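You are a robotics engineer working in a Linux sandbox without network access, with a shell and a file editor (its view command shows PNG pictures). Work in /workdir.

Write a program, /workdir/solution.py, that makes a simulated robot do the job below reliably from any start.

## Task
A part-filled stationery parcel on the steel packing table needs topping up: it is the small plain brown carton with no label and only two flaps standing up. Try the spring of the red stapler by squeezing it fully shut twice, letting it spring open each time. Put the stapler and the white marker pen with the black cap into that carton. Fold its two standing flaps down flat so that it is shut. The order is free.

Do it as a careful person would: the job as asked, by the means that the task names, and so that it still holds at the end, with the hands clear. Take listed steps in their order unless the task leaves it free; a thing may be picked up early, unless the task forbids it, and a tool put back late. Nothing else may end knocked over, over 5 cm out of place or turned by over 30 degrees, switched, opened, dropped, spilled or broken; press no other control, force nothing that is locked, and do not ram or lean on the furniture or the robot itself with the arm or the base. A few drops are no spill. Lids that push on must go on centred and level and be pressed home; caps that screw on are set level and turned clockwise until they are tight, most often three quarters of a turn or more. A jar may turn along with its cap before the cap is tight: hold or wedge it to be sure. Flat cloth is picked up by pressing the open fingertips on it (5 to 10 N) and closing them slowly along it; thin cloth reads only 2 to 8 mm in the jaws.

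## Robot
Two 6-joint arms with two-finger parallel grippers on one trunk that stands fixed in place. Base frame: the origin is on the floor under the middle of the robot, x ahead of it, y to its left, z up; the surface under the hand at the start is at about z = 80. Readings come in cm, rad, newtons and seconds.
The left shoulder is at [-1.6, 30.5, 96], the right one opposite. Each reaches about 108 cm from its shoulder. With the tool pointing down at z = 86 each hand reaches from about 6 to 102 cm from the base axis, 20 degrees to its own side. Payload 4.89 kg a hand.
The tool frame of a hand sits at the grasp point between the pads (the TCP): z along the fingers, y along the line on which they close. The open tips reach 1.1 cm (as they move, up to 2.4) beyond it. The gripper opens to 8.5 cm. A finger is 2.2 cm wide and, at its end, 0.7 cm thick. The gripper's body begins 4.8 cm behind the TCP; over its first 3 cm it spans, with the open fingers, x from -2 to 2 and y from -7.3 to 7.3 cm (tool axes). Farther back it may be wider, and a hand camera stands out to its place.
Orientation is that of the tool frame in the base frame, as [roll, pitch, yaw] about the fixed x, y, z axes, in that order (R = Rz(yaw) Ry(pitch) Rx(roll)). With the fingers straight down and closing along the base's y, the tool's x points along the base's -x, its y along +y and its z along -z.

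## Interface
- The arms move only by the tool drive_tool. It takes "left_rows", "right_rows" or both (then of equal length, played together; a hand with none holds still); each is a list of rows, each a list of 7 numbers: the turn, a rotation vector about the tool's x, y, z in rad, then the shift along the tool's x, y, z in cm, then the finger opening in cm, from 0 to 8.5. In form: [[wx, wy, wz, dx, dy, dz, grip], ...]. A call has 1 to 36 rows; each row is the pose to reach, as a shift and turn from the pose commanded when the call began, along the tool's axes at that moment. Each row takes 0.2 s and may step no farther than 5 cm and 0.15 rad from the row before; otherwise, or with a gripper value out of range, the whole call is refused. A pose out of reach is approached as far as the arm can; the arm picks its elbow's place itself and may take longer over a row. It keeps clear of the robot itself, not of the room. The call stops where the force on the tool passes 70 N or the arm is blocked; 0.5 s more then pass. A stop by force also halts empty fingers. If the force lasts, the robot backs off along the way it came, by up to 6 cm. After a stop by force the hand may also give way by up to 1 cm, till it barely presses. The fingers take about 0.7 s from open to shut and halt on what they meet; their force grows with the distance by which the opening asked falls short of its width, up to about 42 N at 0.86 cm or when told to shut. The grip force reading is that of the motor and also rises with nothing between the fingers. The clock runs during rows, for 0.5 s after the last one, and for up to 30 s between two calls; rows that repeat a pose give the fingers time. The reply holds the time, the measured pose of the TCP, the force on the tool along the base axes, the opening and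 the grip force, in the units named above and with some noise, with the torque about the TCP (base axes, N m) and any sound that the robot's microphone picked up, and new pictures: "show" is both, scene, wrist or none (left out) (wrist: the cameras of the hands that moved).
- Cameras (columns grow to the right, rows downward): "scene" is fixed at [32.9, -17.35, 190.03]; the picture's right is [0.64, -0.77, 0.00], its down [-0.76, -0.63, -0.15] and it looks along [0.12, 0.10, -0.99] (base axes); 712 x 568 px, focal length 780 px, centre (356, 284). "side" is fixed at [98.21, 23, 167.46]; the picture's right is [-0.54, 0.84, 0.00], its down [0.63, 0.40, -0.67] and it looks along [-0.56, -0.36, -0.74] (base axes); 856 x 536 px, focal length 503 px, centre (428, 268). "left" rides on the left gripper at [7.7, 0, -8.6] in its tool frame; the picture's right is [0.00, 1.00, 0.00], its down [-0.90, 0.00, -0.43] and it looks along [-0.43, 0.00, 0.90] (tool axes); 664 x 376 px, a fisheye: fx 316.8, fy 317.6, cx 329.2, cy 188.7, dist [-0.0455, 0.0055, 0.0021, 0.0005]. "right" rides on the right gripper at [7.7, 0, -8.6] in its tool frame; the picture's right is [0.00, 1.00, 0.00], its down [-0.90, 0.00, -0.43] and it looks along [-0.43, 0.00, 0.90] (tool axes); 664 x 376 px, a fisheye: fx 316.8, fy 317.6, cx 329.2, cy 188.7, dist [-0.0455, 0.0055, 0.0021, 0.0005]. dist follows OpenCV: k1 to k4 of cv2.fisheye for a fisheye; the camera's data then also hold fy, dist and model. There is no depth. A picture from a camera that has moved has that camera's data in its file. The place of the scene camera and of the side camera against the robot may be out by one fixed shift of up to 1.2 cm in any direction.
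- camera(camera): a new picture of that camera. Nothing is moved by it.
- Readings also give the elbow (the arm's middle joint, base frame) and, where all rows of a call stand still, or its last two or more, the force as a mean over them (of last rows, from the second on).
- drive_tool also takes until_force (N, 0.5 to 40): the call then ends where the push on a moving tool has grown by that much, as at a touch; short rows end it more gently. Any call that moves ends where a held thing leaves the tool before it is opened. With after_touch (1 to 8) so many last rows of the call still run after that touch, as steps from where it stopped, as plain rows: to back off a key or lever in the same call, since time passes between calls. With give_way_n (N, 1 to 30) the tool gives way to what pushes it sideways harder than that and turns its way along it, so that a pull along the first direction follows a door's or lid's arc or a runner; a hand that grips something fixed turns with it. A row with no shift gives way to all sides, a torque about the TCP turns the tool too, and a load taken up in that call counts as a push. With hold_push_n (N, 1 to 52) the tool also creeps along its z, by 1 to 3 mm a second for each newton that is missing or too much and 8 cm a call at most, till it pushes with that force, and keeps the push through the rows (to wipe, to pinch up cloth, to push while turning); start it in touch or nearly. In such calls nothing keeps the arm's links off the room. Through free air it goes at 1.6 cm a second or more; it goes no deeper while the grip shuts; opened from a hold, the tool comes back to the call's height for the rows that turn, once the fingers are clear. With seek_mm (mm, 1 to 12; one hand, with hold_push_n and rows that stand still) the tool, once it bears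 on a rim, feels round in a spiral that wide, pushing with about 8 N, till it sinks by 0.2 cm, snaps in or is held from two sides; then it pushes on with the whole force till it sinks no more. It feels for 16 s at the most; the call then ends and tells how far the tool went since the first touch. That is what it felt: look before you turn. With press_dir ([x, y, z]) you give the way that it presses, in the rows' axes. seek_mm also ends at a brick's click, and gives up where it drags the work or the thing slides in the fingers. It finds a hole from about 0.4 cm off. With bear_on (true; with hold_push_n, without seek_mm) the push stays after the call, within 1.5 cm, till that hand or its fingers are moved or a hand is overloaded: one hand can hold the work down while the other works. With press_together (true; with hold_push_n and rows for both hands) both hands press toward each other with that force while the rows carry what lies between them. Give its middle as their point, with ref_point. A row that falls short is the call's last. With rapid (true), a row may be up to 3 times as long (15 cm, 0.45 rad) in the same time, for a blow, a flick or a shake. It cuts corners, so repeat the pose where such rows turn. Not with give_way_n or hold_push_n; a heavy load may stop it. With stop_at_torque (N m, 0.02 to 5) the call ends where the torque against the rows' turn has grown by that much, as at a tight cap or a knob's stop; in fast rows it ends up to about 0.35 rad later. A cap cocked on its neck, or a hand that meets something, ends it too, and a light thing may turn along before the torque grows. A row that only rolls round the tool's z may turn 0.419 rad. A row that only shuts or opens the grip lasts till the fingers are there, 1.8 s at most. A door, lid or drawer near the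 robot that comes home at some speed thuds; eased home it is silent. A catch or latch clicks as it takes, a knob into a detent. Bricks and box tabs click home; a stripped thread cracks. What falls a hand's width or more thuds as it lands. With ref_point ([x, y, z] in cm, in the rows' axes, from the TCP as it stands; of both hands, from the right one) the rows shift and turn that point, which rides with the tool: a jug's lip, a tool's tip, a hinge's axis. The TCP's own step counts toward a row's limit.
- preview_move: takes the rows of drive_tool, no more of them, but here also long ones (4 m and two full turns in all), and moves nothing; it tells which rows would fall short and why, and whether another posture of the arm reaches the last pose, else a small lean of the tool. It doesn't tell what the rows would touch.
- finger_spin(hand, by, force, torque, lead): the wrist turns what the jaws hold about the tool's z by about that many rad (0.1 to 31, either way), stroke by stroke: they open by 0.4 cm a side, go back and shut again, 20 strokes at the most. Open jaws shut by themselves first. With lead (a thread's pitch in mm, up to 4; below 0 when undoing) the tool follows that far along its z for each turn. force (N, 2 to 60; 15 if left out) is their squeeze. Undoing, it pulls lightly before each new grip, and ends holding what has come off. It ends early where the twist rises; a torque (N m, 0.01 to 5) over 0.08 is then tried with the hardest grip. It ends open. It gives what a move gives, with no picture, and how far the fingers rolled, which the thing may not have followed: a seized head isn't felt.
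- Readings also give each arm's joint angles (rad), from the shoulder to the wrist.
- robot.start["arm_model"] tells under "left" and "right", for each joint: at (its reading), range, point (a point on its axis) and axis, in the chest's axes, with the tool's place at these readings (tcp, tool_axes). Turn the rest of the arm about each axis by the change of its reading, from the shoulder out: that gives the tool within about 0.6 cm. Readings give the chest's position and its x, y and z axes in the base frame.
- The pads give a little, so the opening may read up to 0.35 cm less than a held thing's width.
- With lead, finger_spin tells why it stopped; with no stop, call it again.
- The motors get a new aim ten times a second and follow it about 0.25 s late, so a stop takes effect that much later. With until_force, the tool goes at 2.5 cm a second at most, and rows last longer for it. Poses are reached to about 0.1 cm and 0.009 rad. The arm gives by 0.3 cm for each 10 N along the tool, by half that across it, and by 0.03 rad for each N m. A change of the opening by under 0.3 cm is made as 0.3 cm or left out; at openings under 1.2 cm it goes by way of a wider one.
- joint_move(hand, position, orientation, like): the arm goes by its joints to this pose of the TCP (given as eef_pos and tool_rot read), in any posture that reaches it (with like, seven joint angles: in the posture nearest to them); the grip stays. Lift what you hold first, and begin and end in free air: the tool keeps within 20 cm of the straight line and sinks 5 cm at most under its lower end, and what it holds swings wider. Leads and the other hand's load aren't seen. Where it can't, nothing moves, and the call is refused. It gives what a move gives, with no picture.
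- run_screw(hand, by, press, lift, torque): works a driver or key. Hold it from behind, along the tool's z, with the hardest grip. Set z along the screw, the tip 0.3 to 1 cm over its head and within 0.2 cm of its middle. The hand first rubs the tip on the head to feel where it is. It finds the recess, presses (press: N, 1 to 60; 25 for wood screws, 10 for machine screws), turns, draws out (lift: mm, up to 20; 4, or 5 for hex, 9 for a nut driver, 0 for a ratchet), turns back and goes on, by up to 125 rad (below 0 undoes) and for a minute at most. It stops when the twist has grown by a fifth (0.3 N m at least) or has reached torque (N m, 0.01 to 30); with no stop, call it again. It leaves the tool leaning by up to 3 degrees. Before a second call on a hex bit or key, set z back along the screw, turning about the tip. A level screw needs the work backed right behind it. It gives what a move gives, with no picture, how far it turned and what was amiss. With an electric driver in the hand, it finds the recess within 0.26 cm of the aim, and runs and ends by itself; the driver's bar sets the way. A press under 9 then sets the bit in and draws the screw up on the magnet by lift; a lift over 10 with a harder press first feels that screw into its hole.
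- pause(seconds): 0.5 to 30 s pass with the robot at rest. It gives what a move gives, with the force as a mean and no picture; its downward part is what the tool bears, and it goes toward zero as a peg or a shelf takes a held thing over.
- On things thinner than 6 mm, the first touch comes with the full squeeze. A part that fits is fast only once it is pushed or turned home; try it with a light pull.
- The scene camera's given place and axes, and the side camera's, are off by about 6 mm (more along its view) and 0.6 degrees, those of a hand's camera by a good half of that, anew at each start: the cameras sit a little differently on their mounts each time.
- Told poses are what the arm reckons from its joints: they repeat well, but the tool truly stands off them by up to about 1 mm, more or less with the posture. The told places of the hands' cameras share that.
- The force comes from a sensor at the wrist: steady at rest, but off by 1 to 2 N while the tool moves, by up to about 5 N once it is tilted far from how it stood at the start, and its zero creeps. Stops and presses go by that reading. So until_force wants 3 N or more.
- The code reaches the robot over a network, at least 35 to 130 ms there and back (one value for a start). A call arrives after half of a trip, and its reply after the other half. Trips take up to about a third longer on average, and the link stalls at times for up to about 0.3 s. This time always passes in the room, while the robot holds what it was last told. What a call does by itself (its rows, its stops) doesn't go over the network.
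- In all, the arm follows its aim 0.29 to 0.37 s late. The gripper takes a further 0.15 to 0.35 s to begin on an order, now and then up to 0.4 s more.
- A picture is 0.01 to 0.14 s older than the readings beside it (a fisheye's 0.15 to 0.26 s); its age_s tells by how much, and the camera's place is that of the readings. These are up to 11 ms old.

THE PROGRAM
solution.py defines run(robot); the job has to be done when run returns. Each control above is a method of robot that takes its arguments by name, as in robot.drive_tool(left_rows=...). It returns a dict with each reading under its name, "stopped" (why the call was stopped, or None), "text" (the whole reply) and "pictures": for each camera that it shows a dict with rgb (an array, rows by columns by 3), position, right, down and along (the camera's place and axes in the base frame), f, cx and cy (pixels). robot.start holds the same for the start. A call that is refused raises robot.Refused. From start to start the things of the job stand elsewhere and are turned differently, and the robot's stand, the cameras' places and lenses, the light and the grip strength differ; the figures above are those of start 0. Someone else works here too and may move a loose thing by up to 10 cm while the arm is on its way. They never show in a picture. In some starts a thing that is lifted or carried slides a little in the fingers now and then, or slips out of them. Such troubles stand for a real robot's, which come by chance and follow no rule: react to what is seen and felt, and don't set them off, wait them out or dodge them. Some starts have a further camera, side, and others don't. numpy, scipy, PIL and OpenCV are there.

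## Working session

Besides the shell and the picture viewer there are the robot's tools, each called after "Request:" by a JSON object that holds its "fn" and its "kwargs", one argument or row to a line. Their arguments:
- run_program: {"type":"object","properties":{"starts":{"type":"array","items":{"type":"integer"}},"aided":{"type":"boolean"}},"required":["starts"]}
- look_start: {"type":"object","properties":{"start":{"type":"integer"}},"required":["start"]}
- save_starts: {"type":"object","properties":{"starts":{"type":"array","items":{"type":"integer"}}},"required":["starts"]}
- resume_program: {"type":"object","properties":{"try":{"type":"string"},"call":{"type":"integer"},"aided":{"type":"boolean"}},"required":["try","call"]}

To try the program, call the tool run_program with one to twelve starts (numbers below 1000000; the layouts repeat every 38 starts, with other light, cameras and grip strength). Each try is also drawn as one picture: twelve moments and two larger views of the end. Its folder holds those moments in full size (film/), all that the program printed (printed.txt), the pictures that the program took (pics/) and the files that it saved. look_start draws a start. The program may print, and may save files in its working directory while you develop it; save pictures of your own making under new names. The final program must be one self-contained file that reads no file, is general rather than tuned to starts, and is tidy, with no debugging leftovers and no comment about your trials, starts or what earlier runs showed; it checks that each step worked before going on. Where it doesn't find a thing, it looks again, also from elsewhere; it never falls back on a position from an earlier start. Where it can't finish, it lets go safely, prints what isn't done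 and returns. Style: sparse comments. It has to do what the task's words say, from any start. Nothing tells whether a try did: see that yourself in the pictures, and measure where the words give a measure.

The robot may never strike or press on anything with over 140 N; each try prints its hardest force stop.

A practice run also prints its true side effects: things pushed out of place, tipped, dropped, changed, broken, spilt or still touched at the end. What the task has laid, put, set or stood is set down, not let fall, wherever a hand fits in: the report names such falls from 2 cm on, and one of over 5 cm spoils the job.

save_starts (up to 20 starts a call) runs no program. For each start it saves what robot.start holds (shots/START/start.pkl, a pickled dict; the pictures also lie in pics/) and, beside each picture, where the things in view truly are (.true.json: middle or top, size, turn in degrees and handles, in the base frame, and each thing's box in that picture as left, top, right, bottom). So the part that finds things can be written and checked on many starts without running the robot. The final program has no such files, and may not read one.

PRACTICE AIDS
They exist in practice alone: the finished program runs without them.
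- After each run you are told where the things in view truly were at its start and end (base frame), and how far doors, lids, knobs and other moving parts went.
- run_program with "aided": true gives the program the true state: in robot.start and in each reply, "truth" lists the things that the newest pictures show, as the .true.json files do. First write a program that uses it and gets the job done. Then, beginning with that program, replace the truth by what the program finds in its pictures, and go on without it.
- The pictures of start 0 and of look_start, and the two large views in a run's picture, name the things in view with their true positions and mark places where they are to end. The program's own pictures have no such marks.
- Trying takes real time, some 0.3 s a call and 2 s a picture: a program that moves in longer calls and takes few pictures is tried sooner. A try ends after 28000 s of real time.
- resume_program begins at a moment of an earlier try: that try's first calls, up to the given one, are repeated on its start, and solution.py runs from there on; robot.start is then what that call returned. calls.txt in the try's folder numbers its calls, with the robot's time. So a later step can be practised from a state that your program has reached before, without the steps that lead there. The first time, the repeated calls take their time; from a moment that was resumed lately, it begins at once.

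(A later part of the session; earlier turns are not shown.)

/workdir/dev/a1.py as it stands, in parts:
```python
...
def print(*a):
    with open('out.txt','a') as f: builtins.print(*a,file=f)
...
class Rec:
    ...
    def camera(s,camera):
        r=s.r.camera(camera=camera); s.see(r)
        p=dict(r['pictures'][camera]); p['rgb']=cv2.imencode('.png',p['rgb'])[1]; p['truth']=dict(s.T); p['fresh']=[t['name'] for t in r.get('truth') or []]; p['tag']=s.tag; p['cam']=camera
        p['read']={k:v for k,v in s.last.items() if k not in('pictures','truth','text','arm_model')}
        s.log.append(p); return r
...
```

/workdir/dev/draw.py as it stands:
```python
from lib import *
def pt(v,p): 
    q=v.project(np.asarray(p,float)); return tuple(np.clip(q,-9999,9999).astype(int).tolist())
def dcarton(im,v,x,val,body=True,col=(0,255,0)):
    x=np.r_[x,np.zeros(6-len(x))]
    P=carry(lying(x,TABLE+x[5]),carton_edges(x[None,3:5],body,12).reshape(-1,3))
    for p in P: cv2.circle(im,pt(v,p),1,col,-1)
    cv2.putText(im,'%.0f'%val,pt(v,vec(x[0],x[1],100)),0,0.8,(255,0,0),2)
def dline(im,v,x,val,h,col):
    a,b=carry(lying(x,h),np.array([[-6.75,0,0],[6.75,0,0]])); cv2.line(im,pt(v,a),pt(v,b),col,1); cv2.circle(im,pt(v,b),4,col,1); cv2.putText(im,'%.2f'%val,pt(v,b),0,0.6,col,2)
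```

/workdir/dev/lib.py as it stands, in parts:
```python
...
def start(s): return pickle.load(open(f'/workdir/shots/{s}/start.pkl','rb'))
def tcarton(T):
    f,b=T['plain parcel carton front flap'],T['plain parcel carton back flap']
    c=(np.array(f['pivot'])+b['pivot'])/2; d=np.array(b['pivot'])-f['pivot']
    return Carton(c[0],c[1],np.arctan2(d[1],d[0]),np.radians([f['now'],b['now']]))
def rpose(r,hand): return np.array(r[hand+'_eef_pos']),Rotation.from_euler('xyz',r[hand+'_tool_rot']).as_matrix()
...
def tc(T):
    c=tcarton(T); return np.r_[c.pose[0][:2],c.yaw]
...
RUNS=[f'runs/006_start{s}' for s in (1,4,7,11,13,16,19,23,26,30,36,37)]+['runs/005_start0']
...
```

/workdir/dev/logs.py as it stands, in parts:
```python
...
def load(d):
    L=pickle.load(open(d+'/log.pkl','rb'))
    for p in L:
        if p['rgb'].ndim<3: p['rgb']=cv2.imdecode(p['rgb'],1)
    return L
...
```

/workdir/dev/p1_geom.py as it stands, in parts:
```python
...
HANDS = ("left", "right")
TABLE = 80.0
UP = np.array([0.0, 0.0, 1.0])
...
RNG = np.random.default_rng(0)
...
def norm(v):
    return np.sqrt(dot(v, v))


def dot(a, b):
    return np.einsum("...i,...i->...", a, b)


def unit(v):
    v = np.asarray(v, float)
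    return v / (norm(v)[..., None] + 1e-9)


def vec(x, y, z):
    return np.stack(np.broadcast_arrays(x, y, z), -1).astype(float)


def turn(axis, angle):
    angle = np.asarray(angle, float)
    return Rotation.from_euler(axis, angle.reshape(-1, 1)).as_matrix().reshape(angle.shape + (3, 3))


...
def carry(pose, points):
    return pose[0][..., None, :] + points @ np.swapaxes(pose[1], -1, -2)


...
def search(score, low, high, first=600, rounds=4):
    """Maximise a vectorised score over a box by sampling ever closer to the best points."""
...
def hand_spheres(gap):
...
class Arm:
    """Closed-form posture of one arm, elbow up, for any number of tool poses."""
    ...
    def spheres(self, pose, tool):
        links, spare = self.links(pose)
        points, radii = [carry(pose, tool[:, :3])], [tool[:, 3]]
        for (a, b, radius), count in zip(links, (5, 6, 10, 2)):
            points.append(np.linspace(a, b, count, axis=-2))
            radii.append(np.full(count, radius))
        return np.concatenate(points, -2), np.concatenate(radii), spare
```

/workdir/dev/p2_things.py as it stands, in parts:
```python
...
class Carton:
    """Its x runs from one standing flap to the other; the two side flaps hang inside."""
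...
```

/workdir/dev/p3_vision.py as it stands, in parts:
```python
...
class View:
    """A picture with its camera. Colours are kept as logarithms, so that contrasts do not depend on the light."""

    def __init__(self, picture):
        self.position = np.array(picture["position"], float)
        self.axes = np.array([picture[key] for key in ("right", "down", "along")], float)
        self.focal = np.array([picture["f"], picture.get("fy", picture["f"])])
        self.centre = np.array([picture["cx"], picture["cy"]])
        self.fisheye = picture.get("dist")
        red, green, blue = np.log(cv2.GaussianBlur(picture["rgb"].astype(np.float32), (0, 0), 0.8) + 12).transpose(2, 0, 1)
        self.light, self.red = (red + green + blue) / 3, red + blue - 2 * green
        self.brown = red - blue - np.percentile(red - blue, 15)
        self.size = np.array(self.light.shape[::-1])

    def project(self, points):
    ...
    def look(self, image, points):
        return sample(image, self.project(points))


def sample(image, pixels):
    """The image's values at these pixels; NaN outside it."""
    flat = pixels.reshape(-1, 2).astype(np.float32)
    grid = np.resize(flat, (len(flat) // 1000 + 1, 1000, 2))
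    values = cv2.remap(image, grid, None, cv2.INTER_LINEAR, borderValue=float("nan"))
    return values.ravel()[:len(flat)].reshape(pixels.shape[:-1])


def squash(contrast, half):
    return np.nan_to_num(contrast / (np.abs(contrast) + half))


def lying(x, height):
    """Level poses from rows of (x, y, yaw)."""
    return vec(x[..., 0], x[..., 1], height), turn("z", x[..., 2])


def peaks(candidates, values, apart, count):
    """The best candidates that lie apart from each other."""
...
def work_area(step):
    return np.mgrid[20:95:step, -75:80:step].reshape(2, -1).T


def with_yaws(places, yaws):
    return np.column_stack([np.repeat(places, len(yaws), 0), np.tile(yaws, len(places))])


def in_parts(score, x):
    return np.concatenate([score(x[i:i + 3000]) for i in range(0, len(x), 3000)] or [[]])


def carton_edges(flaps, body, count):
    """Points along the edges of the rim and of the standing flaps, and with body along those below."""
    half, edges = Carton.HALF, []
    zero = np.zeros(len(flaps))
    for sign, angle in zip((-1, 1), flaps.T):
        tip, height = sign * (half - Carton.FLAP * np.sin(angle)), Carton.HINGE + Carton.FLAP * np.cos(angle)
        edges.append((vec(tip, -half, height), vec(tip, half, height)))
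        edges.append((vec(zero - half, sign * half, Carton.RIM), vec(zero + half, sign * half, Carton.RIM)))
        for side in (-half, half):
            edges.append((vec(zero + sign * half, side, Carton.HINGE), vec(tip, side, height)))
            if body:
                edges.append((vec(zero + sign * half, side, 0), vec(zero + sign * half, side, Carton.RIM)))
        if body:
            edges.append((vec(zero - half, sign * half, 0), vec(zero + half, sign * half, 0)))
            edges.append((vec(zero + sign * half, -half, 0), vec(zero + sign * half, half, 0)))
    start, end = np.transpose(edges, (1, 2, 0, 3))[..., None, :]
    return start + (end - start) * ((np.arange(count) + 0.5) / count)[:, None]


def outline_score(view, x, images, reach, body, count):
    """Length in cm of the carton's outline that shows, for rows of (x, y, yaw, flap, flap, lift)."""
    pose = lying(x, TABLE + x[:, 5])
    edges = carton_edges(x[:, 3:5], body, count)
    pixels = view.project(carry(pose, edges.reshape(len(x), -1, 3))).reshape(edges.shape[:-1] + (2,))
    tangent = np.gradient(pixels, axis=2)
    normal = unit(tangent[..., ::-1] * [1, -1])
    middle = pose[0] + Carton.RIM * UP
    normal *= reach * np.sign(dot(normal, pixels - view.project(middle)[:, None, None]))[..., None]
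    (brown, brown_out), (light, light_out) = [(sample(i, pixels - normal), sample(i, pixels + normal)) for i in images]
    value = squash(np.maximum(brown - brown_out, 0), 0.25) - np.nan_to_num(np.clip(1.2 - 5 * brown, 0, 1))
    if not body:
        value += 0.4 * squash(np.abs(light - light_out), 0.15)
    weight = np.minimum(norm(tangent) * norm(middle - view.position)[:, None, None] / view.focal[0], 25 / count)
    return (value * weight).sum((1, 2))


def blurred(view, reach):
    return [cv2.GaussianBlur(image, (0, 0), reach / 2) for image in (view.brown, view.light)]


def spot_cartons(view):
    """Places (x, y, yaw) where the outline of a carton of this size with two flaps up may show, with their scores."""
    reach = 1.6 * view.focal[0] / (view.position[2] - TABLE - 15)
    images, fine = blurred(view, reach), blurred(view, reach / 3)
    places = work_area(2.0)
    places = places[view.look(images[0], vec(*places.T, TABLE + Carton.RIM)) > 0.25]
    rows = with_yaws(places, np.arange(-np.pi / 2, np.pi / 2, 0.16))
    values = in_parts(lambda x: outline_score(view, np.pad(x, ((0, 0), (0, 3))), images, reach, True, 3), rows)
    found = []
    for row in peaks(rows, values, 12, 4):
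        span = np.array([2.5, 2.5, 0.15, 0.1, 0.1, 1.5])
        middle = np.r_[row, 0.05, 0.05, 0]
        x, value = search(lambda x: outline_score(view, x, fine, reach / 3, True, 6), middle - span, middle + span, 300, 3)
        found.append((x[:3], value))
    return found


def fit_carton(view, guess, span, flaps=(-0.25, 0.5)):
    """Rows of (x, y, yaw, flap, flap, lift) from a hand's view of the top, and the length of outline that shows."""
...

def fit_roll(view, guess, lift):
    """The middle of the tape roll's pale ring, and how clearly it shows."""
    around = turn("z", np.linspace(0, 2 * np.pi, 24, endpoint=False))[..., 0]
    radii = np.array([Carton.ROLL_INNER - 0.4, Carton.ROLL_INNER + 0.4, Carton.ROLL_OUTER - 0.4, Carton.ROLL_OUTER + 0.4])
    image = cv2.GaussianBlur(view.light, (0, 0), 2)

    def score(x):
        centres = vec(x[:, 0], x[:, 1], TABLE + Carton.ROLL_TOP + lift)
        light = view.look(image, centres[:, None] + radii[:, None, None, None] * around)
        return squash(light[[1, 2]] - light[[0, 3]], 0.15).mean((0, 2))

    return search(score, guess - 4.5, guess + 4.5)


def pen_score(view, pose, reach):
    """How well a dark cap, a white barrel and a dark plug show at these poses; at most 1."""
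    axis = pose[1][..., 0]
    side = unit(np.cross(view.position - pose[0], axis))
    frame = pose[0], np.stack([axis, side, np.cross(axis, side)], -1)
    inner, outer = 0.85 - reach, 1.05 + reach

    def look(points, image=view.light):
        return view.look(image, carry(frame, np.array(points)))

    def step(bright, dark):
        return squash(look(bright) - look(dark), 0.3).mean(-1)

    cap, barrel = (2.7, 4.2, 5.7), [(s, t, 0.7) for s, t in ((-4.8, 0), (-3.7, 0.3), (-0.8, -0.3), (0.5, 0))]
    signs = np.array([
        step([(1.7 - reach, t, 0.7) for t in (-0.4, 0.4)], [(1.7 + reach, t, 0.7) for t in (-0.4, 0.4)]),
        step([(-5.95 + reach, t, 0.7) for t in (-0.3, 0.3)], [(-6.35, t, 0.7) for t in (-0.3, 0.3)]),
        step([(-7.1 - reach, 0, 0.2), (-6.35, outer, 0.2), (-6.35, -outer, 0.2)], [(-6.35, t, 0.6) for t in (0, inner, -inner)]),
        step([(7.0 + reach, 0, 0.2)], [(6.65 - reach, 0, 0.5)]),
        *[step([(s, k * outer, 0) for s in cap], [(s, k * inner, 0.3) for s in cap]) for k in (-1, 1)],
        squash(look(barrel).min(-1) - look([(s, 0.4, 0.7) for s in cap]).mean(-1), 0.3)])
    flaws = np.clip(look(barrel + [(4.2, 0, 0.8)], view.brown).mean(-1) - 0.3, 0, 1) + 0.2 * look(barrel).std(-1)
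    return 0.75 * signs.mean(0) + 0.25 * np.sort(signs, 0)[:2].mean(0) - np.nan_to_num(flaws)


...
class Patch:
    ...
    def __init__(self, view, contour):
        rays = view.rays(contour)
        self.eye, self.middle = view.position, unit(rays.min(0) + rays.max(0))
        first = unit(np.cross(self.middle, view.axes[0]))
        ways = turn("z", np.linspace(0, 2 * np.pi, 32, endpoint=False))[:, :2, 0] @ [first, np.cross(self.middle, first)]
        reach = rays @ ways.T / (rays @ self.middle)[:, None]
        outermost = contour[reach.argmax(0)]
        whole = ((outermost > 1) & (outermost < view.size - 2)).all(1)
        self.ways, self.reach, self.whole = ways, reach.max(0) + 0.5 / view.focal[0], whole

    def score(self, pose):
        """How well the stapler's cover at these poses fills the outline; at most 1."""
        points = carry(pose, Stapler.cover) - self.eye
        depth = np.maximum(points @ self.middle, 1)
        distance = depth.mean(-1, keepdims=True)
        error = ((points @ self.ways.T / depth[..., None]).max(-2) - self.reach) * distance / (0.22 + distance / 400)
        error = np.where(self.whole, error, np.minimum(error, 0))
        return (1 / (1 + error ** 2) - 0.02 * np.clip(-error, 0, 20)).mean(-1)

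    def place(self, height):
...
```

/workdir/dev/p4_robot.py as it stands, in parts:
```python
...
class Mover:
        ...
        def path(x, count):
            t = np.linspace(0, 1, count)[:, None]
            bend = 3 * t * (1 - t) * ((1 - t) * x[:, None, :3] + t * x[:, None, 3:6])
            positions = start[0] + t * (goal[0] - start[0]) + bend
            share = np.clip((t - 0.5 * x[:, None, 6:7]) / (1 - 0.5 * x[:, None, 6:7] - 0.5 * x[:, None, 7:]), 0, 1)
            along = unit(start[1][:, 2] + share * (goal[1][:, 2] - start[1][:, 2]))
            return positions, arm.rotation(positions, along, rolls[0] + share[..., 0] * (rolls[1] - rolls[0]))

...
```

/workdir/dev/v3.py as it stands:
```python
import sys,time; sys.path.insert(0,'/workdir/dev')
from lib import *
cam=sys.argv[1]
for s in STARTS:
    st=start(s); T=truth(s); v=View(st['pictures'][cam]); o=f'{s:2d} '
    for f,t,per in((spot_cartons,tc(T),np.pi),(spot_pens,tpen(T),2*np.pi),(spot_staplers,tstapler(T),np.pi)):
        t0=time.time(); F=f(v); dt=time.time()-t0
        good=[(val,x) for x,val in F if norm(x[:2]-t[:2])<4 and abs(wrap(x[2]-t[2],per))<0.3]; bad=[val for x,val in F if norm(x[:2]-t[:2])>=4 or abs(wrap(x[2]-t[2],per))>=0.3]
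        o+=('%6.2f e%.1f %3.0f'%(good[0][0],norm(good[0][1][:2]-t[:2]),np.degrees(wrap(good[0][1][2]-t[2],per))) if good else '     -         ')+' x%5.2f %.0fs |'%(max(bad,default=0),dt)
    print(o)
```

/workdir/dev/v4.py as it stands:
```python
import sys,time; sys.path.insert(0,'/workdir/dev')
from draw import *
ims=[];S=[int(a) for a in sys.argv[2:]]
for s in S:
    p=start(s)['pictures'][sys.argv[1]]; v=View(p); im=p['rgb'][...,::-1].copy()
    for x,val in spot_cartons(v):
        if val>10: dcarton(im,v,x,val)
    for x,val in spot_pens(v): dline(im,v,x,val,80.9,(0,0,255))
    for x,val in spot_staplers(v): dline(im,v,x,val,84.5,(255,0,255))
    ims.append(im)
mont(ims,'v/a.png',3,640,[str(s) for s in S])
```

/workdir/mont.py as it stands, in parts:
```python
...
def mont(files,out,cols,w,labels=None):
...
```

View /workdir/v/a.png

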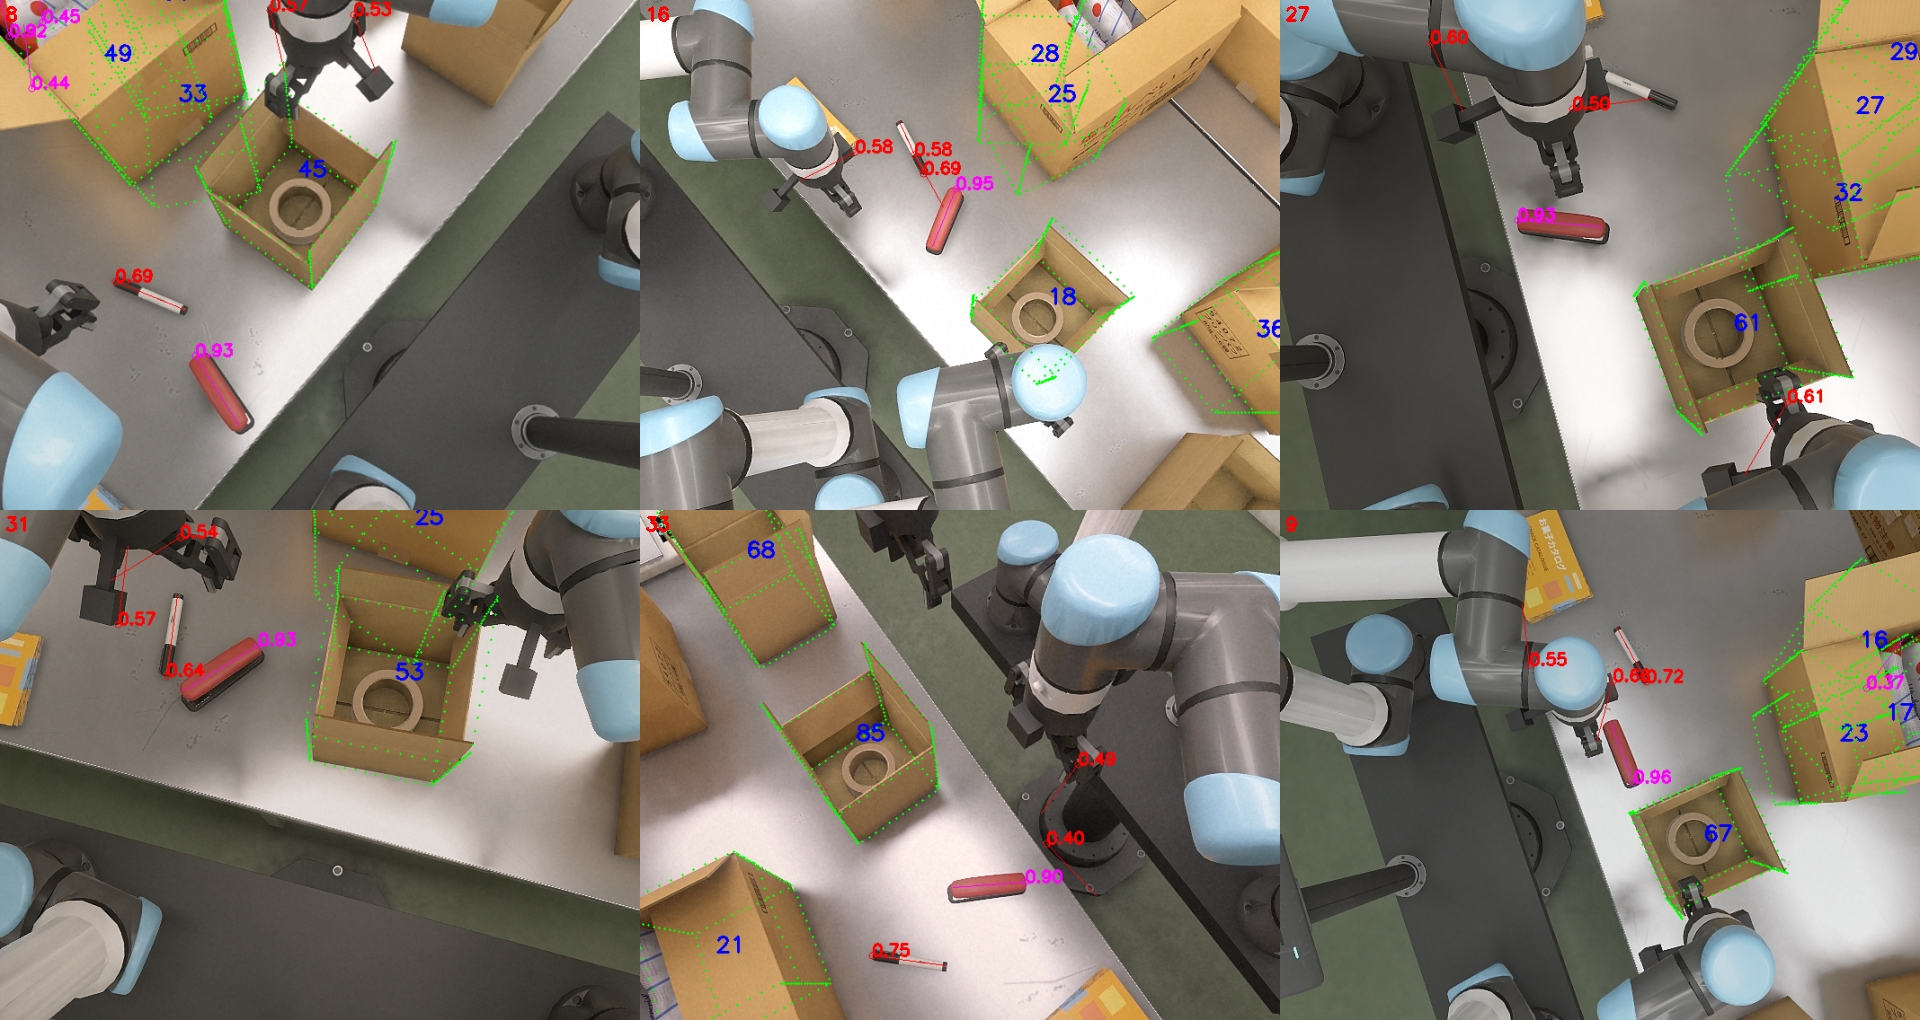

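```bash
cd /workdir && python3 - <<'E'
s=open('dev/p3_vision.py').read()
s=s.replace('''    """A picture with its camera. Colours are kept as logarithms, so that contrasts do not depend on the light."""

    def __init__(self, picture):''','''    """A picture with its camera. Colours are kept as logarithms, and as NaN where the robot's spheres hide them."""

    def __init__(self, picture, centres, radii):''')
s=s.replace('''        self.size = np.array(self.light.shape[::-1])
''','''        hidden = np.zeros(red.shape, np.uint8)
        hidden[[0, -1]] = hidden[:, [0, -1]] = 1
        for pixel, distance, radius in zip(self.project(centres), norm(centres - self.position), radii):
            if distance > radius + 2 and norm(pixel) < 2000:
                size = self.focal[0] * (1.1 * radius / distance + 0.02)
                cv2.circle(hidden, (int(pixel[0]), int(pixel[1])), int(size), 1, -1)
        self.hidden = hidden > 0
        self.light[self.hidden] = self.brown[self.hidden] = np.nan
''')
s=s.replace('''        whole = ((outermost > 1) & (outermost < view.size - 2)).all(1)
        self.ways, self.reach, self.whole = ways, reach.max(0) + 0.5 / view.focal[0], whole
''','''        self.ways, self.reach = ways, reach.max(0) + 0.5 / view.focal[0]
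        self.whole = np.isfinite(sample(view.light, outermost + 0.5) + sample(view.light, outermost - 1.5))
''')
s=s.replace('''        error = np.where(self.whole, error, np.minimum(error, 0))
        return (1 / (1 + error ** 2) - 0.02 * np.clip(-error, 0, 20)).mean(-1)
''','''        match = 1 / (1 + error ** 2) - 0.02 * np.clip(-error, 0, 20)
        return np.where(self.whole | (error < 0), match, np.maximum(match, 0.4)).mean(-1)
''')
s=s.replace('''        found.append((x[:3], value))
''','''        found.append((x[:3], value / 100 + fit_roll(view, x[:2], x[5])[1]))
''')
s=s.replace("image = cv2.GaussianBlur(view.light, (0, 0), 2)\n","image = cv2.GaussianBlur(view.light, (0, 0), 1.2)\n")
s=s.replace("0.75 * signs.mean(0) + 0.25 * np.sort(signs, 0)[:2].mean(0)","0.6 * signs.mean(0) + 0.4 * np.sort(signs, 0)[:3].mean(0)")
s=s.replace("np.mgrid[20:95","np.mgrid[24:95")
open('dev/p3_vision.py','w').write(s)
s=open('dev/p1_geom.py').read()
s=s.replace("zip(links, (5, 6, 10, 2))","zip(links, (5, 6, 10, 6))")
open('dev/p1_geom.py','w').write(s)
E
cat >> dev/lib.py <<'E'
def mkview(p,st,read=None):
    read=read or p.get('read') or st
    S=[Arm(st,h).spheres(rpose(read,h),hand_spheres(read[h+'_finger_gap'])) for h in HANDS]
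    return View(p,np.vstack([a[0] for a in S]),np.concatenate([a[1] for a in S]))
E
sed -i "s/v=View(st\['pictures'\]\[cam\])/v=mkview(st['pictures'][cam],st)/" dev/v3.py
sed -i "s/v=View(p);/v=mkview(p,start(s));/; s/ims.append(im)/im[v.hidden]\/\/=2; ims.append(im)/; s/val>10/val>0.3/" dev/v4.py; sed -i "s/'%.0f'%val/'%.2f'%val/" dev/draw.py
(python3 dev/v3.py scene > v/scene.txt &  python3 dev/v3.py side > v/side.txt; wait); paste v/scene.txt v/side.txt | sed -E 's/ [0-9]s \|/|/g; s/ +/ /g'
```

```text
 0 1.37 e1.0 2 x 0.55| 0.67 e1.0 -1 x 0.38| 0.96 e1.1 1 x 0.00|	 0 1.03 e0.8 1 x 0.81| 0.70 e0.4 1 x 0.54| 0.97 e0.4 -0 x 0.43|
 1 1.28 e2.7 2 x 0.09| 0.73 e2.1 -0 x 0.42| 0.96 e2.0 -0 x 0.00|	 1 0.66 e3.9 7 x 0.70| 0.56 e1.7 -4 x 0.56| 0.96 e1.7 1 x 0.42|
 2 0.88 e0.7 -3 x 0.32| 0.65 e0.4 1 x 0.37| 0.91 e0.4 -0 x 0.00|	 2 1.11 e1.1 1 x 0.58| 0.67 e1.1 1 x 0.47| 0.98 e1.2 -1 x 0.00|
 3 1.35 e1.6 1 x 0.28| 0.71 e1.5 -2 x 0.43| 0.95 e1.2 1 x 0.00|	 3 1.15 e0.5 -1 x 0.53| 0.61 e0.4 1 x 0.44| 0.77 e1.1 4 x 0.64|
 4 1.26 e1.5 1 x-0.09| 0.75 e1.5 1 x 0.41| 0.97 e1.2 0 x 0.00|	 4 0.99 e1.0 2 x 0.52| 0.51 e0.5 4 x 0.41| 0.94 e0.9 -10 x 0.00|
 5 1.33 e1.2 1 x 0.26| 0.64 e1.4 -2 x 0.39| 0.88 e1.3 -0 x 0.00|	 5 0.99 e0.8 7 x 0.84| 0.58 e0.6 -1 x 0.42| 0.92 e0.6 -0 x 0.00|
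 7 1.34 e0.8 0 x 0.57| 0.67 e0.7 1 x 0.35| 0.93 e1.0 -4 x 0.45|	 7 1.21 e0.5 7 x 0.76| 0.60 e0.0 -0 x 0.56| 0.91 e0.1 0 x 0.00|
 8 1.27 e1.0 1 x 0.48| 0.68 e0.8 0 x 0.38| 0.93 e0.7 -2 x 0.61|	 8 0.90 e1.9 2 x 0.61| 0.71 e1.1 -1 x 0.60| 0.95 e1.4 1 x 0.49|
 9 - x 0.98| 0.72 e0.6 -1 x 0.42| 0.95 e0.7 1 x 0.37|	 9 1.07 e1.8 1 x 0.32| 0.72 e1.2 0 x 0.46| 0.97 e1.6 0 x 0.00|
10 1.24 e0.5 1 x 0.38| 0.69 e0.4 -1 x 0.49| 0.91 e0.6 6 x 0.00|	10 1.11 e1.1 3 x 0.80| 0.67 e0.6 1 x 0.43| 0.84 e1.1 -6 x 0.00|
11 1.25 e0.3 1 x 0.42| 0.69 e0.8 1 x 0.51| 0.89 e0.8 -0 x 0.47|	11 0.95 e2.3 0 x 0.64| 0.68 e1.0 1 x 0.59| 0.90 e1.6 -3 x 0.43|
12 1.48 e1.0 0 x 0.30| 0.65 e0.9 -2 x 0.57| 0.93 e0.4 -7 x 0.00|	12 0.78 e2.7 -14 x 0.80| 0.69 e1.4 -0 x 0.47| 0.95 e1.3 -0 x 0.00|
13 1.16 e2.0 2 x 0.38| 0.68 e2.5 -2 x 0.41| 0.95 e2.5 1 x 0.51|	13 1.15 e0.7 1 x 0.52| 0.72 e0.9 0 x 0.39| 0.87 e0.8 1 x 0.00|
14 1.31 e1.5 -1 x 0.43| 0.74 e1.4 1 x 0.45| 0.94 e2.0 1 x 0.00|	14 - x 0.65| 0.65 e1.5 -0 x 0.53| 0.91 e1.2 -0 x 0.80|
15 1.25 e1.0 -1 x 0.36| 0.73 e1.8 -1 x 0.46| 0.91 e1.8 -1 x 0.00|	15 1.17 e0.6 2 x 0.74| 0.66 e0.9 0 x 0.41| 0.93 e0.8 1 x 0.00|
16 0.86 e1.6 1 x 0.41| 0.68 e1.9 -3 x 0.58| 0.95 e1.8 1 x 0.00|	16 0.89 e0.9 3 x 0.79| 0.69 e0.1 0 x 0.61| 0.97 e0.2 0 x 0.47|
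17 0.72 e1.1 -1 x 0.54| 0.50 e1.4 -2 x 0.46| 0.85 e1.2 0 x 0.00|	17 0.93 e1.2 -4 x 0.77| 0.68 e0.6 0 x 0.46| 0.92 e0.6 1 x 0.75|
18 - x 1.17| 0.76 e1.0 0 x 0.44| 0.93 e1.0 0 x 0.00|	18 0.70 e0.6 -2 x 0.74| 0.70 e1.0 2 x 0.50| 0.94 e1.3 1 x 0.48|
19 1.38 e1.5 -0 x 0.21| - x 0.42| 0.91 e1.8 0 x 0.00|	19 1.06 e0.4 -1 x 0.57| 0.72 e0.5 -0 x 0.41| 0.82 e0.1 0 x 0.00|
20 1.29 e2.3 4 x 0.43| - x 0.38| 0.85 e2.9 1 x 0.00|	20 0.92 e0.7 -5 x 0.73| 0.65 e1.0 0 x 0.59| 0.92 e0.8 -0 x 0.44|
21 1.35 e1.8 -2 x 0.29| 0.68 e2.0 1 x 0.57| 0.95 e2.0 -3 x 0.00|	21 0.66 e0.6 -13 x 0.75| 0.64 e0.3 3 x 0.54| 0.99 e0.5 -1 x 0.51|
22 1.45 e1.0 -0 x 0.09| 0.74 e0.7 1 x 0.46| 0.94 e0.6 1 x 0.00|	22 0.76 e0.6 7 x 0.76| - x 0.49| 0.98 e0.2 -0 x 0.49|
23 1.38 e2.0 -1 x 0.42| 0.68 e2.3 -3 x 0.42| 0.94 e2.1 -0 x 0.00|	23 0.76 e0.4 -3 x 0.77| 0.68 e0.6 -1 x 0.44| 0.93 e1.2 -1 x 0.28|
24 1.37 e0.8 0 x-0.02| 0.74 e0.1 1 x 0.50| 0.94 e0.2 -1 x 0.00|	24 1.06 e1.4 -1 x 0.53| 0.56 e2.1 4 x 0.46| 0.92 e2.2 -0 x 0.30|
25 1.17 e0.7 -1 x 0.24| 0.69 e0.3 -0 x 0.45| 0.87 e0.4 0 x 0.00|	25 0.87 e1.9 -3 x 0.73| 0.68 e0.9 -2 x 0.44| 0.94 e1.1 -0 x 0.00|
26 - x 1.09| 0.65 e1.2 -1 x 0.41| 0.91 e1.2 0 x 0.00|	26 1.14 e0.2 2 x 0.65| 0.71 e0.7 -1 x 0.38| 0.97 e1.0 -0 x 0.00|
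27 1.35 e1.1 -0 x 0.40| - x 0.39| 0.93 e1.2 3 x 0.00|	27 0.92 e1.3 -3 x 0.79| 0.72 e0.7 0 x 0.52| 0.88 e1.7 -11 x 0.36|
28 0.99 e0.4 -3 x 0.56| - x 0.40| 0.86 e0.4 0 x 0.00|	28 0.76 e2.5 9 x 0.70| 0.68 e0.7 -0 x 0.48| 0.94 e0.9 1 x 0.18|
29 1.36 e0.8 -0 x 0.03| 0.71 e0.7 1 x 0.51| 0.95 e0.6 0 x 0.00|	29 0.93 e1.1 -0 x 0.46| 0.72 e0.8 1 x 0.46| 0.98 e0.6 -0 x 0.00|
30 1.16 e1.4 -2 x 0.47| 0.71 e1.3 0 x 0.41| 0.92 e1.2 0 x 0.44|	30 0.74 e0.9 -12 x 0.80| 0.66 e1.0 0 x 0.60| 0.97 e1.0 -0 x 0.82|
31 1.18 e1.2 -0 x 0.34| 0.63 e1.5 1 x 0.36| 0.93 e1.5 -7 x 0.00|	31 0.85 e3.0 1 x 0.51| 0.67 e1.1 -1 x 0.52| 0.96 e1.1 0 x 0.45|
32 1.11 e0.9 -0 x 0.40| 0.70 e1.1 -1 x 0.41| 0.94 e1.1 -0 x 0.00|	32 0.97 e1.0 -2 x 0.46| - x 0.43| 0.97 e0.7 -1 x 0.00|
33 1.49 e1.6 -0 x 0.69| 0.74 e0.8 1 x 0.43| 0.90 e1.1 -4 x 0.00|	33 0.68 e1.0 8 x 0.57| 0.67 e1.1 -5 x 0.43| 0.97 e0.7 2 x 0.00|
34 1.28 e1.3 0 x 0.35| 0.64 e2.0 0 x 0.45| 0.94 e1.6 6 x 0.00|	34 0.71 e0.9 7 x 0.79| 0.47 e0.7 2 x 0.45| 0.91 e0.3 0 x 0.00|
35 - x 0.93| 0.58 e1.7 -3 x 0.44| 0.95 e1.7 0 x 0.42|	35 0.86 e1.6 -1 x 0.83| 0.68 e0.7 1 x 0.46| 0.95 e0.7 -0 x 0.40|
36 1.33 e1.7 1 x 0.46| 0.70 e1.1 1 x 0.44| 0.85 e1.0 0 x 0.00|	36 0.86 e0.9 -6 x 0.68| 0.68 e0.7 2 x 0.47| 0.94 e1.1 0 x 0.00|
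37 1.32 e0.6 0 x 0.29| 0.73 e0.3 0 x 0.40| 0.89 e0.9 2 x 0.00|	37 - x 0.71| 0.65 e0.3 1 x 0.49| 0.96 e0.4 0 x 0.00|
38 1.31 e1.4 -1 x 0.64| - x 0.41| 0.93 e0.9 0 x 0.00|	38 0.66 e1.6 -12 x 0.90| 0.68 e0.1 -2 x 0.43| 0.97 e0.2 -1 x 0.26|
```

```bash
cd /workdir && cat > dev/v5.py <<'E'
import sys,time; sys.path.insert(0,'/workdir/dev')
from draw import *
tag=sys.argv[1]; ims=[]
for r in RUNS:
    s=int(r.split('start')[1]); st=start(s); L=[p for p in load(r) if p['tag']==tag]; o=f'{s:2d} '; X=[]
    for p in L:
        v=mkview(p,st); t=tc(p['truth']); c=tcarton(p['truth']); g=t+RNG.uniform(-1,1,3)*[2.5,2.5,0.12]; t0=time.time()
        fl=(-.25,.5) if tag!='shut' else (0.5,1.65)
        x,val=fit_carton(v,g,4,fl); x2,val2=fit_carton(v,g+[0,0,np.pi/2],4,fl); rr,rv=fit_roll(v,x[:2],x[5]); tr=p['truth']['brown tape roll']['centre'][:2]
        X.append(np.r_[x[:2]-t[:2],np.degrees(x[2]-t[2]),np.degrees(x[3:5]-c.flaps),rr-tr])
        o+='%3.0f/%3.0f ring %.2f d %s z%4.1f|'%(val,val2,rv,np.round(X[-1][:3],1),x[5])
        im=p['rgb'][...,::-1].copy(); dcarton(im,v,x,val,False); im[v.hidden]//=2; ims.append(im)
    print(o,np.round(np.mean(X,0),1),'%.1fs'%(time.time()-t0))
mont(ims[::2][:12],'v/a.png',4,480,['']*12)
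E
python3 dev/v5.py carton
```

```text
 1  69/ 52 ring 0.80 d [-0.4  0.3  0.6] z-0.8| 77/ 50 ring 0.76 d [-0.7 -0.2  0.3] z-0.8| [-0.6  0.   0.4 -0.4 -5.2 -0.1  0.1] 0.4s
 4  71/ 49 ring 0.72 d [-2.1 -0.1 -0. ] z-0.9| 66/ 53 ring 0.71 d [2.2 0.3 0.5] z-0.9| [ 0.   0.1  0.2 -2.4 -3.4  0.1  0.1] 0.4s
 7  67/ 47 ring 0.74 d [1.6 0.4 0.1] z-0.8| 67/ 48 ring 0.73 d [ 1.4 -0.3  0.3] z-0.9| [  1.5   0.1   0.2 -12.4   6.1   0.   -0.1] 0.4s
11  73/ 51 ring 0.76 d [ 1.6  0.7 -0.1] z-0.6| 59/ 39 ring 0.76 d [-0.6 -0.4 -0.1] z-0.7| [ 0.5  0.1 -0.1 -5.4  0.3  0.1  0. ] 0.4s
13  67/ 50 ring 0.77 d [-0.9  0.3  0.3] z-0.9| 71/ 49 ring 0.75 d [-0.8 -0.5  0.4] z-0.9| [-0.8 -0.1  0.3  4.6 -8.2  0.2 -0.1] 0.4s
16  67/ 49 ring 0.73 d [1.1 0.9 0.2] z-0.8| 67/ 50 ring 0.72 d [ 1.9 -0.4  1.1] z-0.7| [  1.5   0.3   0.6 -11.8   7.6  -0.1   0.1] 0.4s
19  73/ 47 ring 0.79 d [ 3.2  0.5 -0.5] z-0.8| 83/ 53 ring 0.76 d [-1.  -0.3 -0.3] z-0.9| [ 1.1  0.1 -0.4 -8.1  3.5  0.1 -0. ] 0.3s
23  56/ 46 ring 0.76 d [ 1.9  0.3 -1. ] z-0.9| 63/ 37 ring 0.75 d [ 1.  -0.1  0.4] z-0.8| [  1.4   0.1  -0.3 -10.4   8.1  -0.2  -0. ] 0.3s
26  76/ 53 ring 0.78 d [ 0.9  0.2 -0.4] z-0.7| 66/ 48 ring 0.77 d [-1.4 -0.3  0.2] z-0.9| [-0.2 -0.1 -0.1 -1.  -4.4  0.1 -0. ] 0.6s
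30  61/ 48 ring 0.74 d [0.  0.5 1.1] z-0.9| 66/ 44 ring 0.73 d [-0.7 -0.3  0.6] z-0.9| [-0.3  0.1  0.8 -0.7 -2.4 -0.1  0.1] 0.7s
36  70/ 53 ring 0.74 d [-2.4  0.5  1.1] z-0.9| 66/ 52 ring 0.72 d [-1.6 -1.1  0.1] z-0.8| [ -2.   -0.3   0.6  10.6 -11.9  -0.1  -0.1] 0.4s
37  51/ 43 ring 0.73 d [-1.5  0.   0.4] z-0.9| 57/ 48 ring 0.75 d [ 2.  -0.1  0.6] z-0.9| [ 0.3 -0.   0.5 -2.3  1.   0.  -0.1] 0.4s
 0  66/ 50 ring 0.71 d [-1.5 -0.1  0.2] z-0.9| 70/ 50 ring 0.71 d [ 0.5 -0.1  0.4] z-0.9| [-0.5 -0.1  0.3 -0.3 -6.4  0.  -0.1] 0.5s
```

```bash
cd /workdir && cat > dev/v6.py <<'E'
import sys,time; sys.path.insert(0,'/workdir/dev')
from draw import *
ims=[]
for s,k in((1,0),(16,1)):
    p=[p for p in load(f'runs/006_start{s}') if p['tag']=='carton'][k]; v=mkview(p,start(s)); c=tcarton(p['truth'])
    K=3; im=cv2.resize(p['rgb'][...,::-1],None,fx=K,fy=K,interpolation=cv2.INTER_CUBIC)
    E=[carton_edges(c.flaps[None],False,10).reshape(-1,3)]
    for sg in(-1,1):
        E+=[np.linspace((-9.3,sg*7.5,10.7),(9.3,sg*7.5,10.7),10),np.linspace((sg*9.4,-9,0.6),(sg*9.4,9,0.6),10),np.linspace((sg*9.4,-9,19.9),(sg*9.4,9,19.9),10)]
    for q in v.project(carry(c.pose,np.vstack(E))): cv2.circle(im,tuple(np.round((q+.5)*K-.5).astype(int).tolist()),2,(255,0,0),-1)
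    ims.append(im[:820,520:1440])
cv2.imwrite('v/a.png',np.hstack(ims))
E
python3 dev/v6.py
```

```text
(no output)
```

View /workdir/v/a.png

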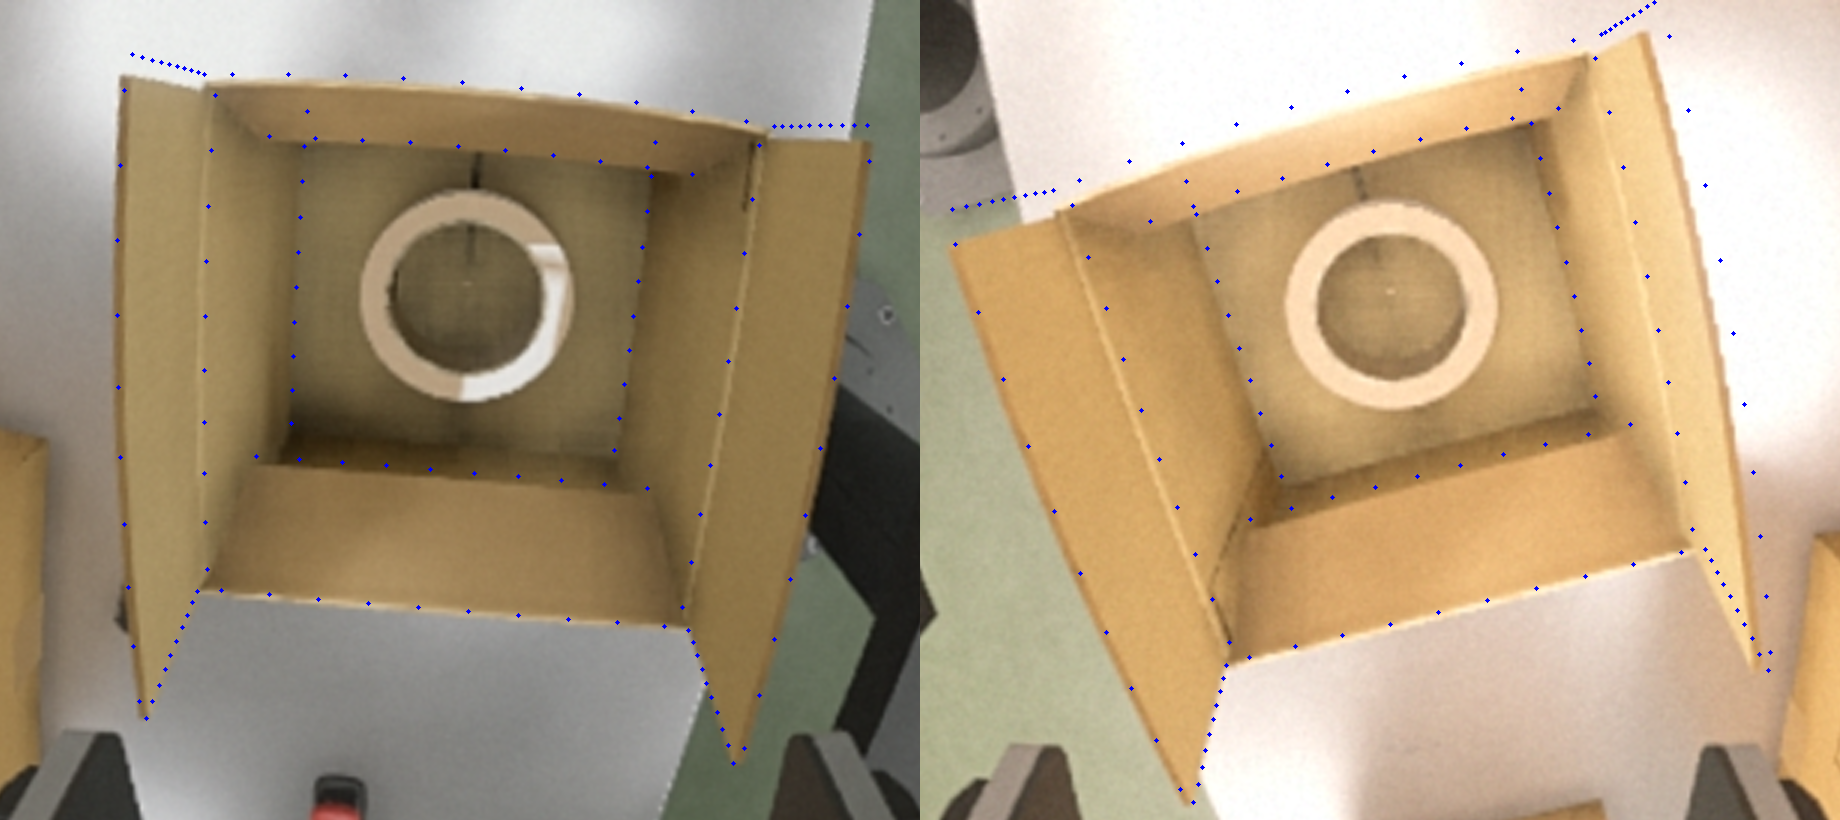

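```bash
cd /workdir && python3 - <<'E'
s=open('dev/p3_vision.py').read()
a=s.index('def carton_edges'); b=s.index('def fit_roll')
s=s[:a]+'''def carton_edges(flaps, body, count):
    """Points along the edges of the rim and of the standing flaps, and with body along those below."""
    half, edges = Carton.HALF, []
    zero = np.zeros(len(flaps))
    for sign, angle in zip((-1, 1), flaps.T):
        tip, height = sign * (half - Carton.FLAP * np.sin(angle)), Carton.HINGE + Carton.FLAP * np.cos(angle)
        edges.append((vec(tip, 0.3 - half, height), vec(tip, half - 0.3, height)))
        edges.append((vec(zero - half, sign * (half - 0.1), Carton.RIM), vec(zero + half, sign * (half - 0.1), Carton.RIM)))
        for side in (0.3 - half, half - 0.3):
            edges.append((vec(zero + sign * half, side, Carton.HINGE), vec(tip, side, height)))
            if body:
                edges.append((vec(zero + sign * half, side, 0), vec(zero + sign * half, side, Carton.RIM)))
        if body:
            edges.append((vec(zero - half, sign * half, 0), vec(zero + half, sign * half, 0)))
            edges.append((vec(zero + sign * half, -half, 0), vec(zero + sign * half, half, 0)))
    start, end = np.transpose(edges, (1, 2, 0, 3))[..., None, :]
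    return start + (end - start) * ((np.arange(count) + 0.5) / count)[:, None]


def outline_score(view, x, images, reach, body, count):
    """How much of the carton's outline shows, in metres, for rows of (x, y, yaw, flap, flap, lift)."""
    pose = lying(x, TABLE + x[:, 5])
    edges = carton_edges(x[:, 3:5], body, count)
    pixels = view.project(carry(pose, edges.reshape(len(x), -1, 3))).reshape(edges.shape[:-1] + (2,))
    tangent = np.gradient(pixels, axis=2)
    normal = unit(tangent[..., ::-1] * [1, -1])
    middle = pose[0] + Carton.RIM * UP
    normal *= reach * np.sign(dot(normal, pixels - view.project(middle)[:, None, None]))[..., None]
    (brown, brown_out), (light, light_out) = [(sample(i, pixels - normal), sample(i, pixels + normal)) for i in images]
    value = squash(np.maximum(brown - brown_out, 0), 0.25) - np.nan_to_num(np.clip(1.2 - 5 * brown, 0, 1))
    if not body:
        value += 0.4 * squash(np.abs(light - light_out), 0.15)
    weight = np.minimum(norm(tangent) * norm(middle - view.position)[:, None, None] / view.focal[0], 25 / count)
    return (value * weight).sum((1, 2)) / 100


def blurred(view, reach):
    return [cv2.GaussianBlur(image, (0, 0), reach / 2) for image in (view.brown, view.light)]


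def fit_outline(view, middle, span, body=False):
    """The best row of (x, y, yaw, flap, flap, lift) within span of the middle, and its score."""
    low, high, near = middle - span, middle + span, np.minimum(span, [0.8, 0.8, 0.06, 0.12, 0.12, 1.0])
    pixels = view.focal[0] / (view.position[2] - TABLE - Carton.RIM)
    for reach, first in ((1.2 * pixels, 2000), (max(0.3 * pixels, 3), 400)):
        images = blurred(view, reach)
        x, value = search(lambda x: outline_score(view, x, images, reach, body, 8), low, high, first, 5)
        low, high = np.maximum(x - near, low), np.minimum(x + near, high)
    return x, value


def spot_cartons(view):
    """Places (x, y, yaw) where a small carton with two flaps up and a tape roll in it may stand, with their scores."""
    reach = 1.6 * view.focal[0] / (view.position[2] - TABLE - 15)
    images = blurred(view, reach)
    places = work_area(2.0)
    places = places[view.look(view.brown, vec(*places.T, TABLE + Carton.RIM)) > 0.25]
    rows = with_yaws(places, np.arange(-np.pi / 2, np.pi / 2, 0.16))
    values = in_parts(lambda x: outline_score(view, np.pad(x, ((0, 0), (0, 3))), images, reach, True, 3), rows)
    fits = [fit_outline(view, np.r_[row, 0.05, 0.05, 0], np.array([2.5, 2.5, 0.15, 0.1, 0.1, 1.5]), True)
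            for row in peaks(rows, values, 12, 4)]
    return [(x[:3], value + fit_roll(view, x[:2], x[5])[1]) for x, value in fits]


def fit_carton(view, guess):
    """The row (x, y, yaw, flap, flap, lift) of the open carton under a hand's camera, and its score."""
    x = max((fit_outline(view, np.r_[guess[:2], guess[2] + extra, 0.1, 0.1, 0], np.array([5, 5, 0.3, 0.3, 0.3, 1.0]))
             for extra in (0, np.pi / 2)), key=lambda fit: fit[1])[0]

    def across(inward, height):
        """Light along two lines inside the flaps' walls, for each shift of the carton."""
        points = vec(shifts[:, None, None] + np.array([[-1], [1]]) * (Carton.HALF - inward), np.linspace(-6, 6, 25), height)
        return np.nan_to_num(view.look(view.light, carry(lying(x, TABLE + x[5]), points)))

    # The outline cannot tell a shifted carton from leaning flaps, but the creases and the floor's edges can.
    shifts = np.arange(-4, 4, 0.05)
    crease = across(0.25, Carton.HINGE) - np.maximum(across(-0.05, Carton.HINGE), across(0.55, Carton.HINGE))
    floor = np.abs(np.median(across(0.05, 0.6) - across(0.65, 0.6), -1))
    marks = squash(np.median(crease, -1), 0.05) + 0.5 * squash(floor, 0.05)
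    x[:2] += shifts[marks.sum(-1).argmax()] * turn("z", x[2])[:2, 0]
    return fit_outline(view, x, np.array([0, 0, 0.02, 0.45, 0.45, 0.3]))


'''+s[b:]
s=s.replace("value / 100 + ","value + ")
open('dev/p3_vision.py','w').write(s)
E
sed -i "s/x,val=fit_carton(v,g,4,fl); x2,val2=fit_carton(v,g+\[0,0,np.pi\/2\],4,fl);/x,val=fit_carton(v,g-[0,0,np.pi\/2*(s%2)]); val*=100; val2=0;/; s/%3.0f\/%3.0f ring/%3.0f%.0s ring/" dev/v5.py; python3 dev/v5.py carton
```

```text
 1  71 ring 0.80 d [-0.2  0.1 -0. ] z-0.4| 76 ring 0.76 d [ 0.1 -0.1 -0.1] z-0.9| [-0.   0.  -0.1 -3.1 -1.7 -0.1  0.1] 0.6s
 4  72 ring 0.72 d [ 0.5 -0.1  0.2] z-0.8| 68 ring 0.71 d [-0.3  0.3 -0. ] z-0.8| [ 0.1  0.1  0.1 -2.  -1.9  0.1  0.1] 0.5s
 7  53 ring 0.74 d [-0.3  0.3 -2.2] z-1.1| 67 ring 0.73 d [-0.2 -0.4 -1.2] z-0.6| [-0.2 -0.  -1.7 -1.2 -3.7  0.  -0. ] 0.5s
11  69 ring 0.76 d [-0.2  0.6  0.6] z-1.0| 45 ring 0.76 d [ 0.1 -0.3 -0.8] z-0.6| [ -0.1   0.1  -0.1  -2.5 -16.4   0.1   0.1] 0.5s
13  70 ring 0.77 d [ 0.   0.2 -0.3] z-1.0| 71 ring 0.75 d [ 0.1 -0.3 -0.2] z-0.7| [ 0.1 -0.  -0.2 -0.8 -2.5  0.2 -0. ] 0.4s
16  73 ring 0.73 d [-0.1  0.6  0.5] z-1.0| 72 ring 0.72 d [-0.5 -0.6 -0.2] z-1.0| [-0.3  0.   0.2 -1.4 -3.1 -0.1  0.1] 0.5s
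19  72 ring 0.79 d [ 0.1  0.  -0.2] z-0.5| 81 ring 0.77 d [ 0.2 -0.  -0.8] z-0.7| [ 0.2 -0.  -0.5 -1.8 -0.9  0.1 -0. ] 0.4s
23  60 ring 0.75 d [-0.6  0.1 -0.6] z-1.3| 68 ring 0.75 d [ 0.2 -0.1 -0.8] z-1.1| [-0.2  0.  -0.7 -2.  -2.3 -0.1 -0. ] 0.4s
26  71 ring 0.78 d [-0.3  0.  -0.4] z-0.7| 50 ring 0.77 d [ 0.7 -0.1 -0.4] z-0.9| [  0.2  -0.   -0.4  -2.5 -17.8   0.1  -0. ] 0.5s
30  66 ring 0.74 d [0.2 0.4 0.5] z-1.1| 67 ring 0.73 d [-0.4 -0.3  0.9] z-0.9| [-0.1  0.   0.7 -2.  -1.3 -0.1  0.1] 0.4s
36  76 ring 0.74 d [0.2 0.6 0.6] z-1.3| 72 ring 0.72 d [-0.3 -0.9 -0.1] z-1.3| [-0.1 -0.1  0.2 -1.9 -1.2 -0.1 -0.1] 0.4s
37  57 ring 0.73 d [-0.5 -0.   0. ] z-1.3| 59 ring 0.75 d [ 0.6 -0.1  0. ] z-1.2| [ 0.1 -0.1  0.  -1.7 -1.5  0.1 -0.1] 0.5s
 0  69 ring 0.71 d [-0.2 -0.2 -0. ] z-0.8| 71 ring 0.71 d [ 0.3 -0.1  0. ] z-0.9| [ 0.1 -0.1  0.  -3.4 -2.8  0.  -0.1] 0.4s
```

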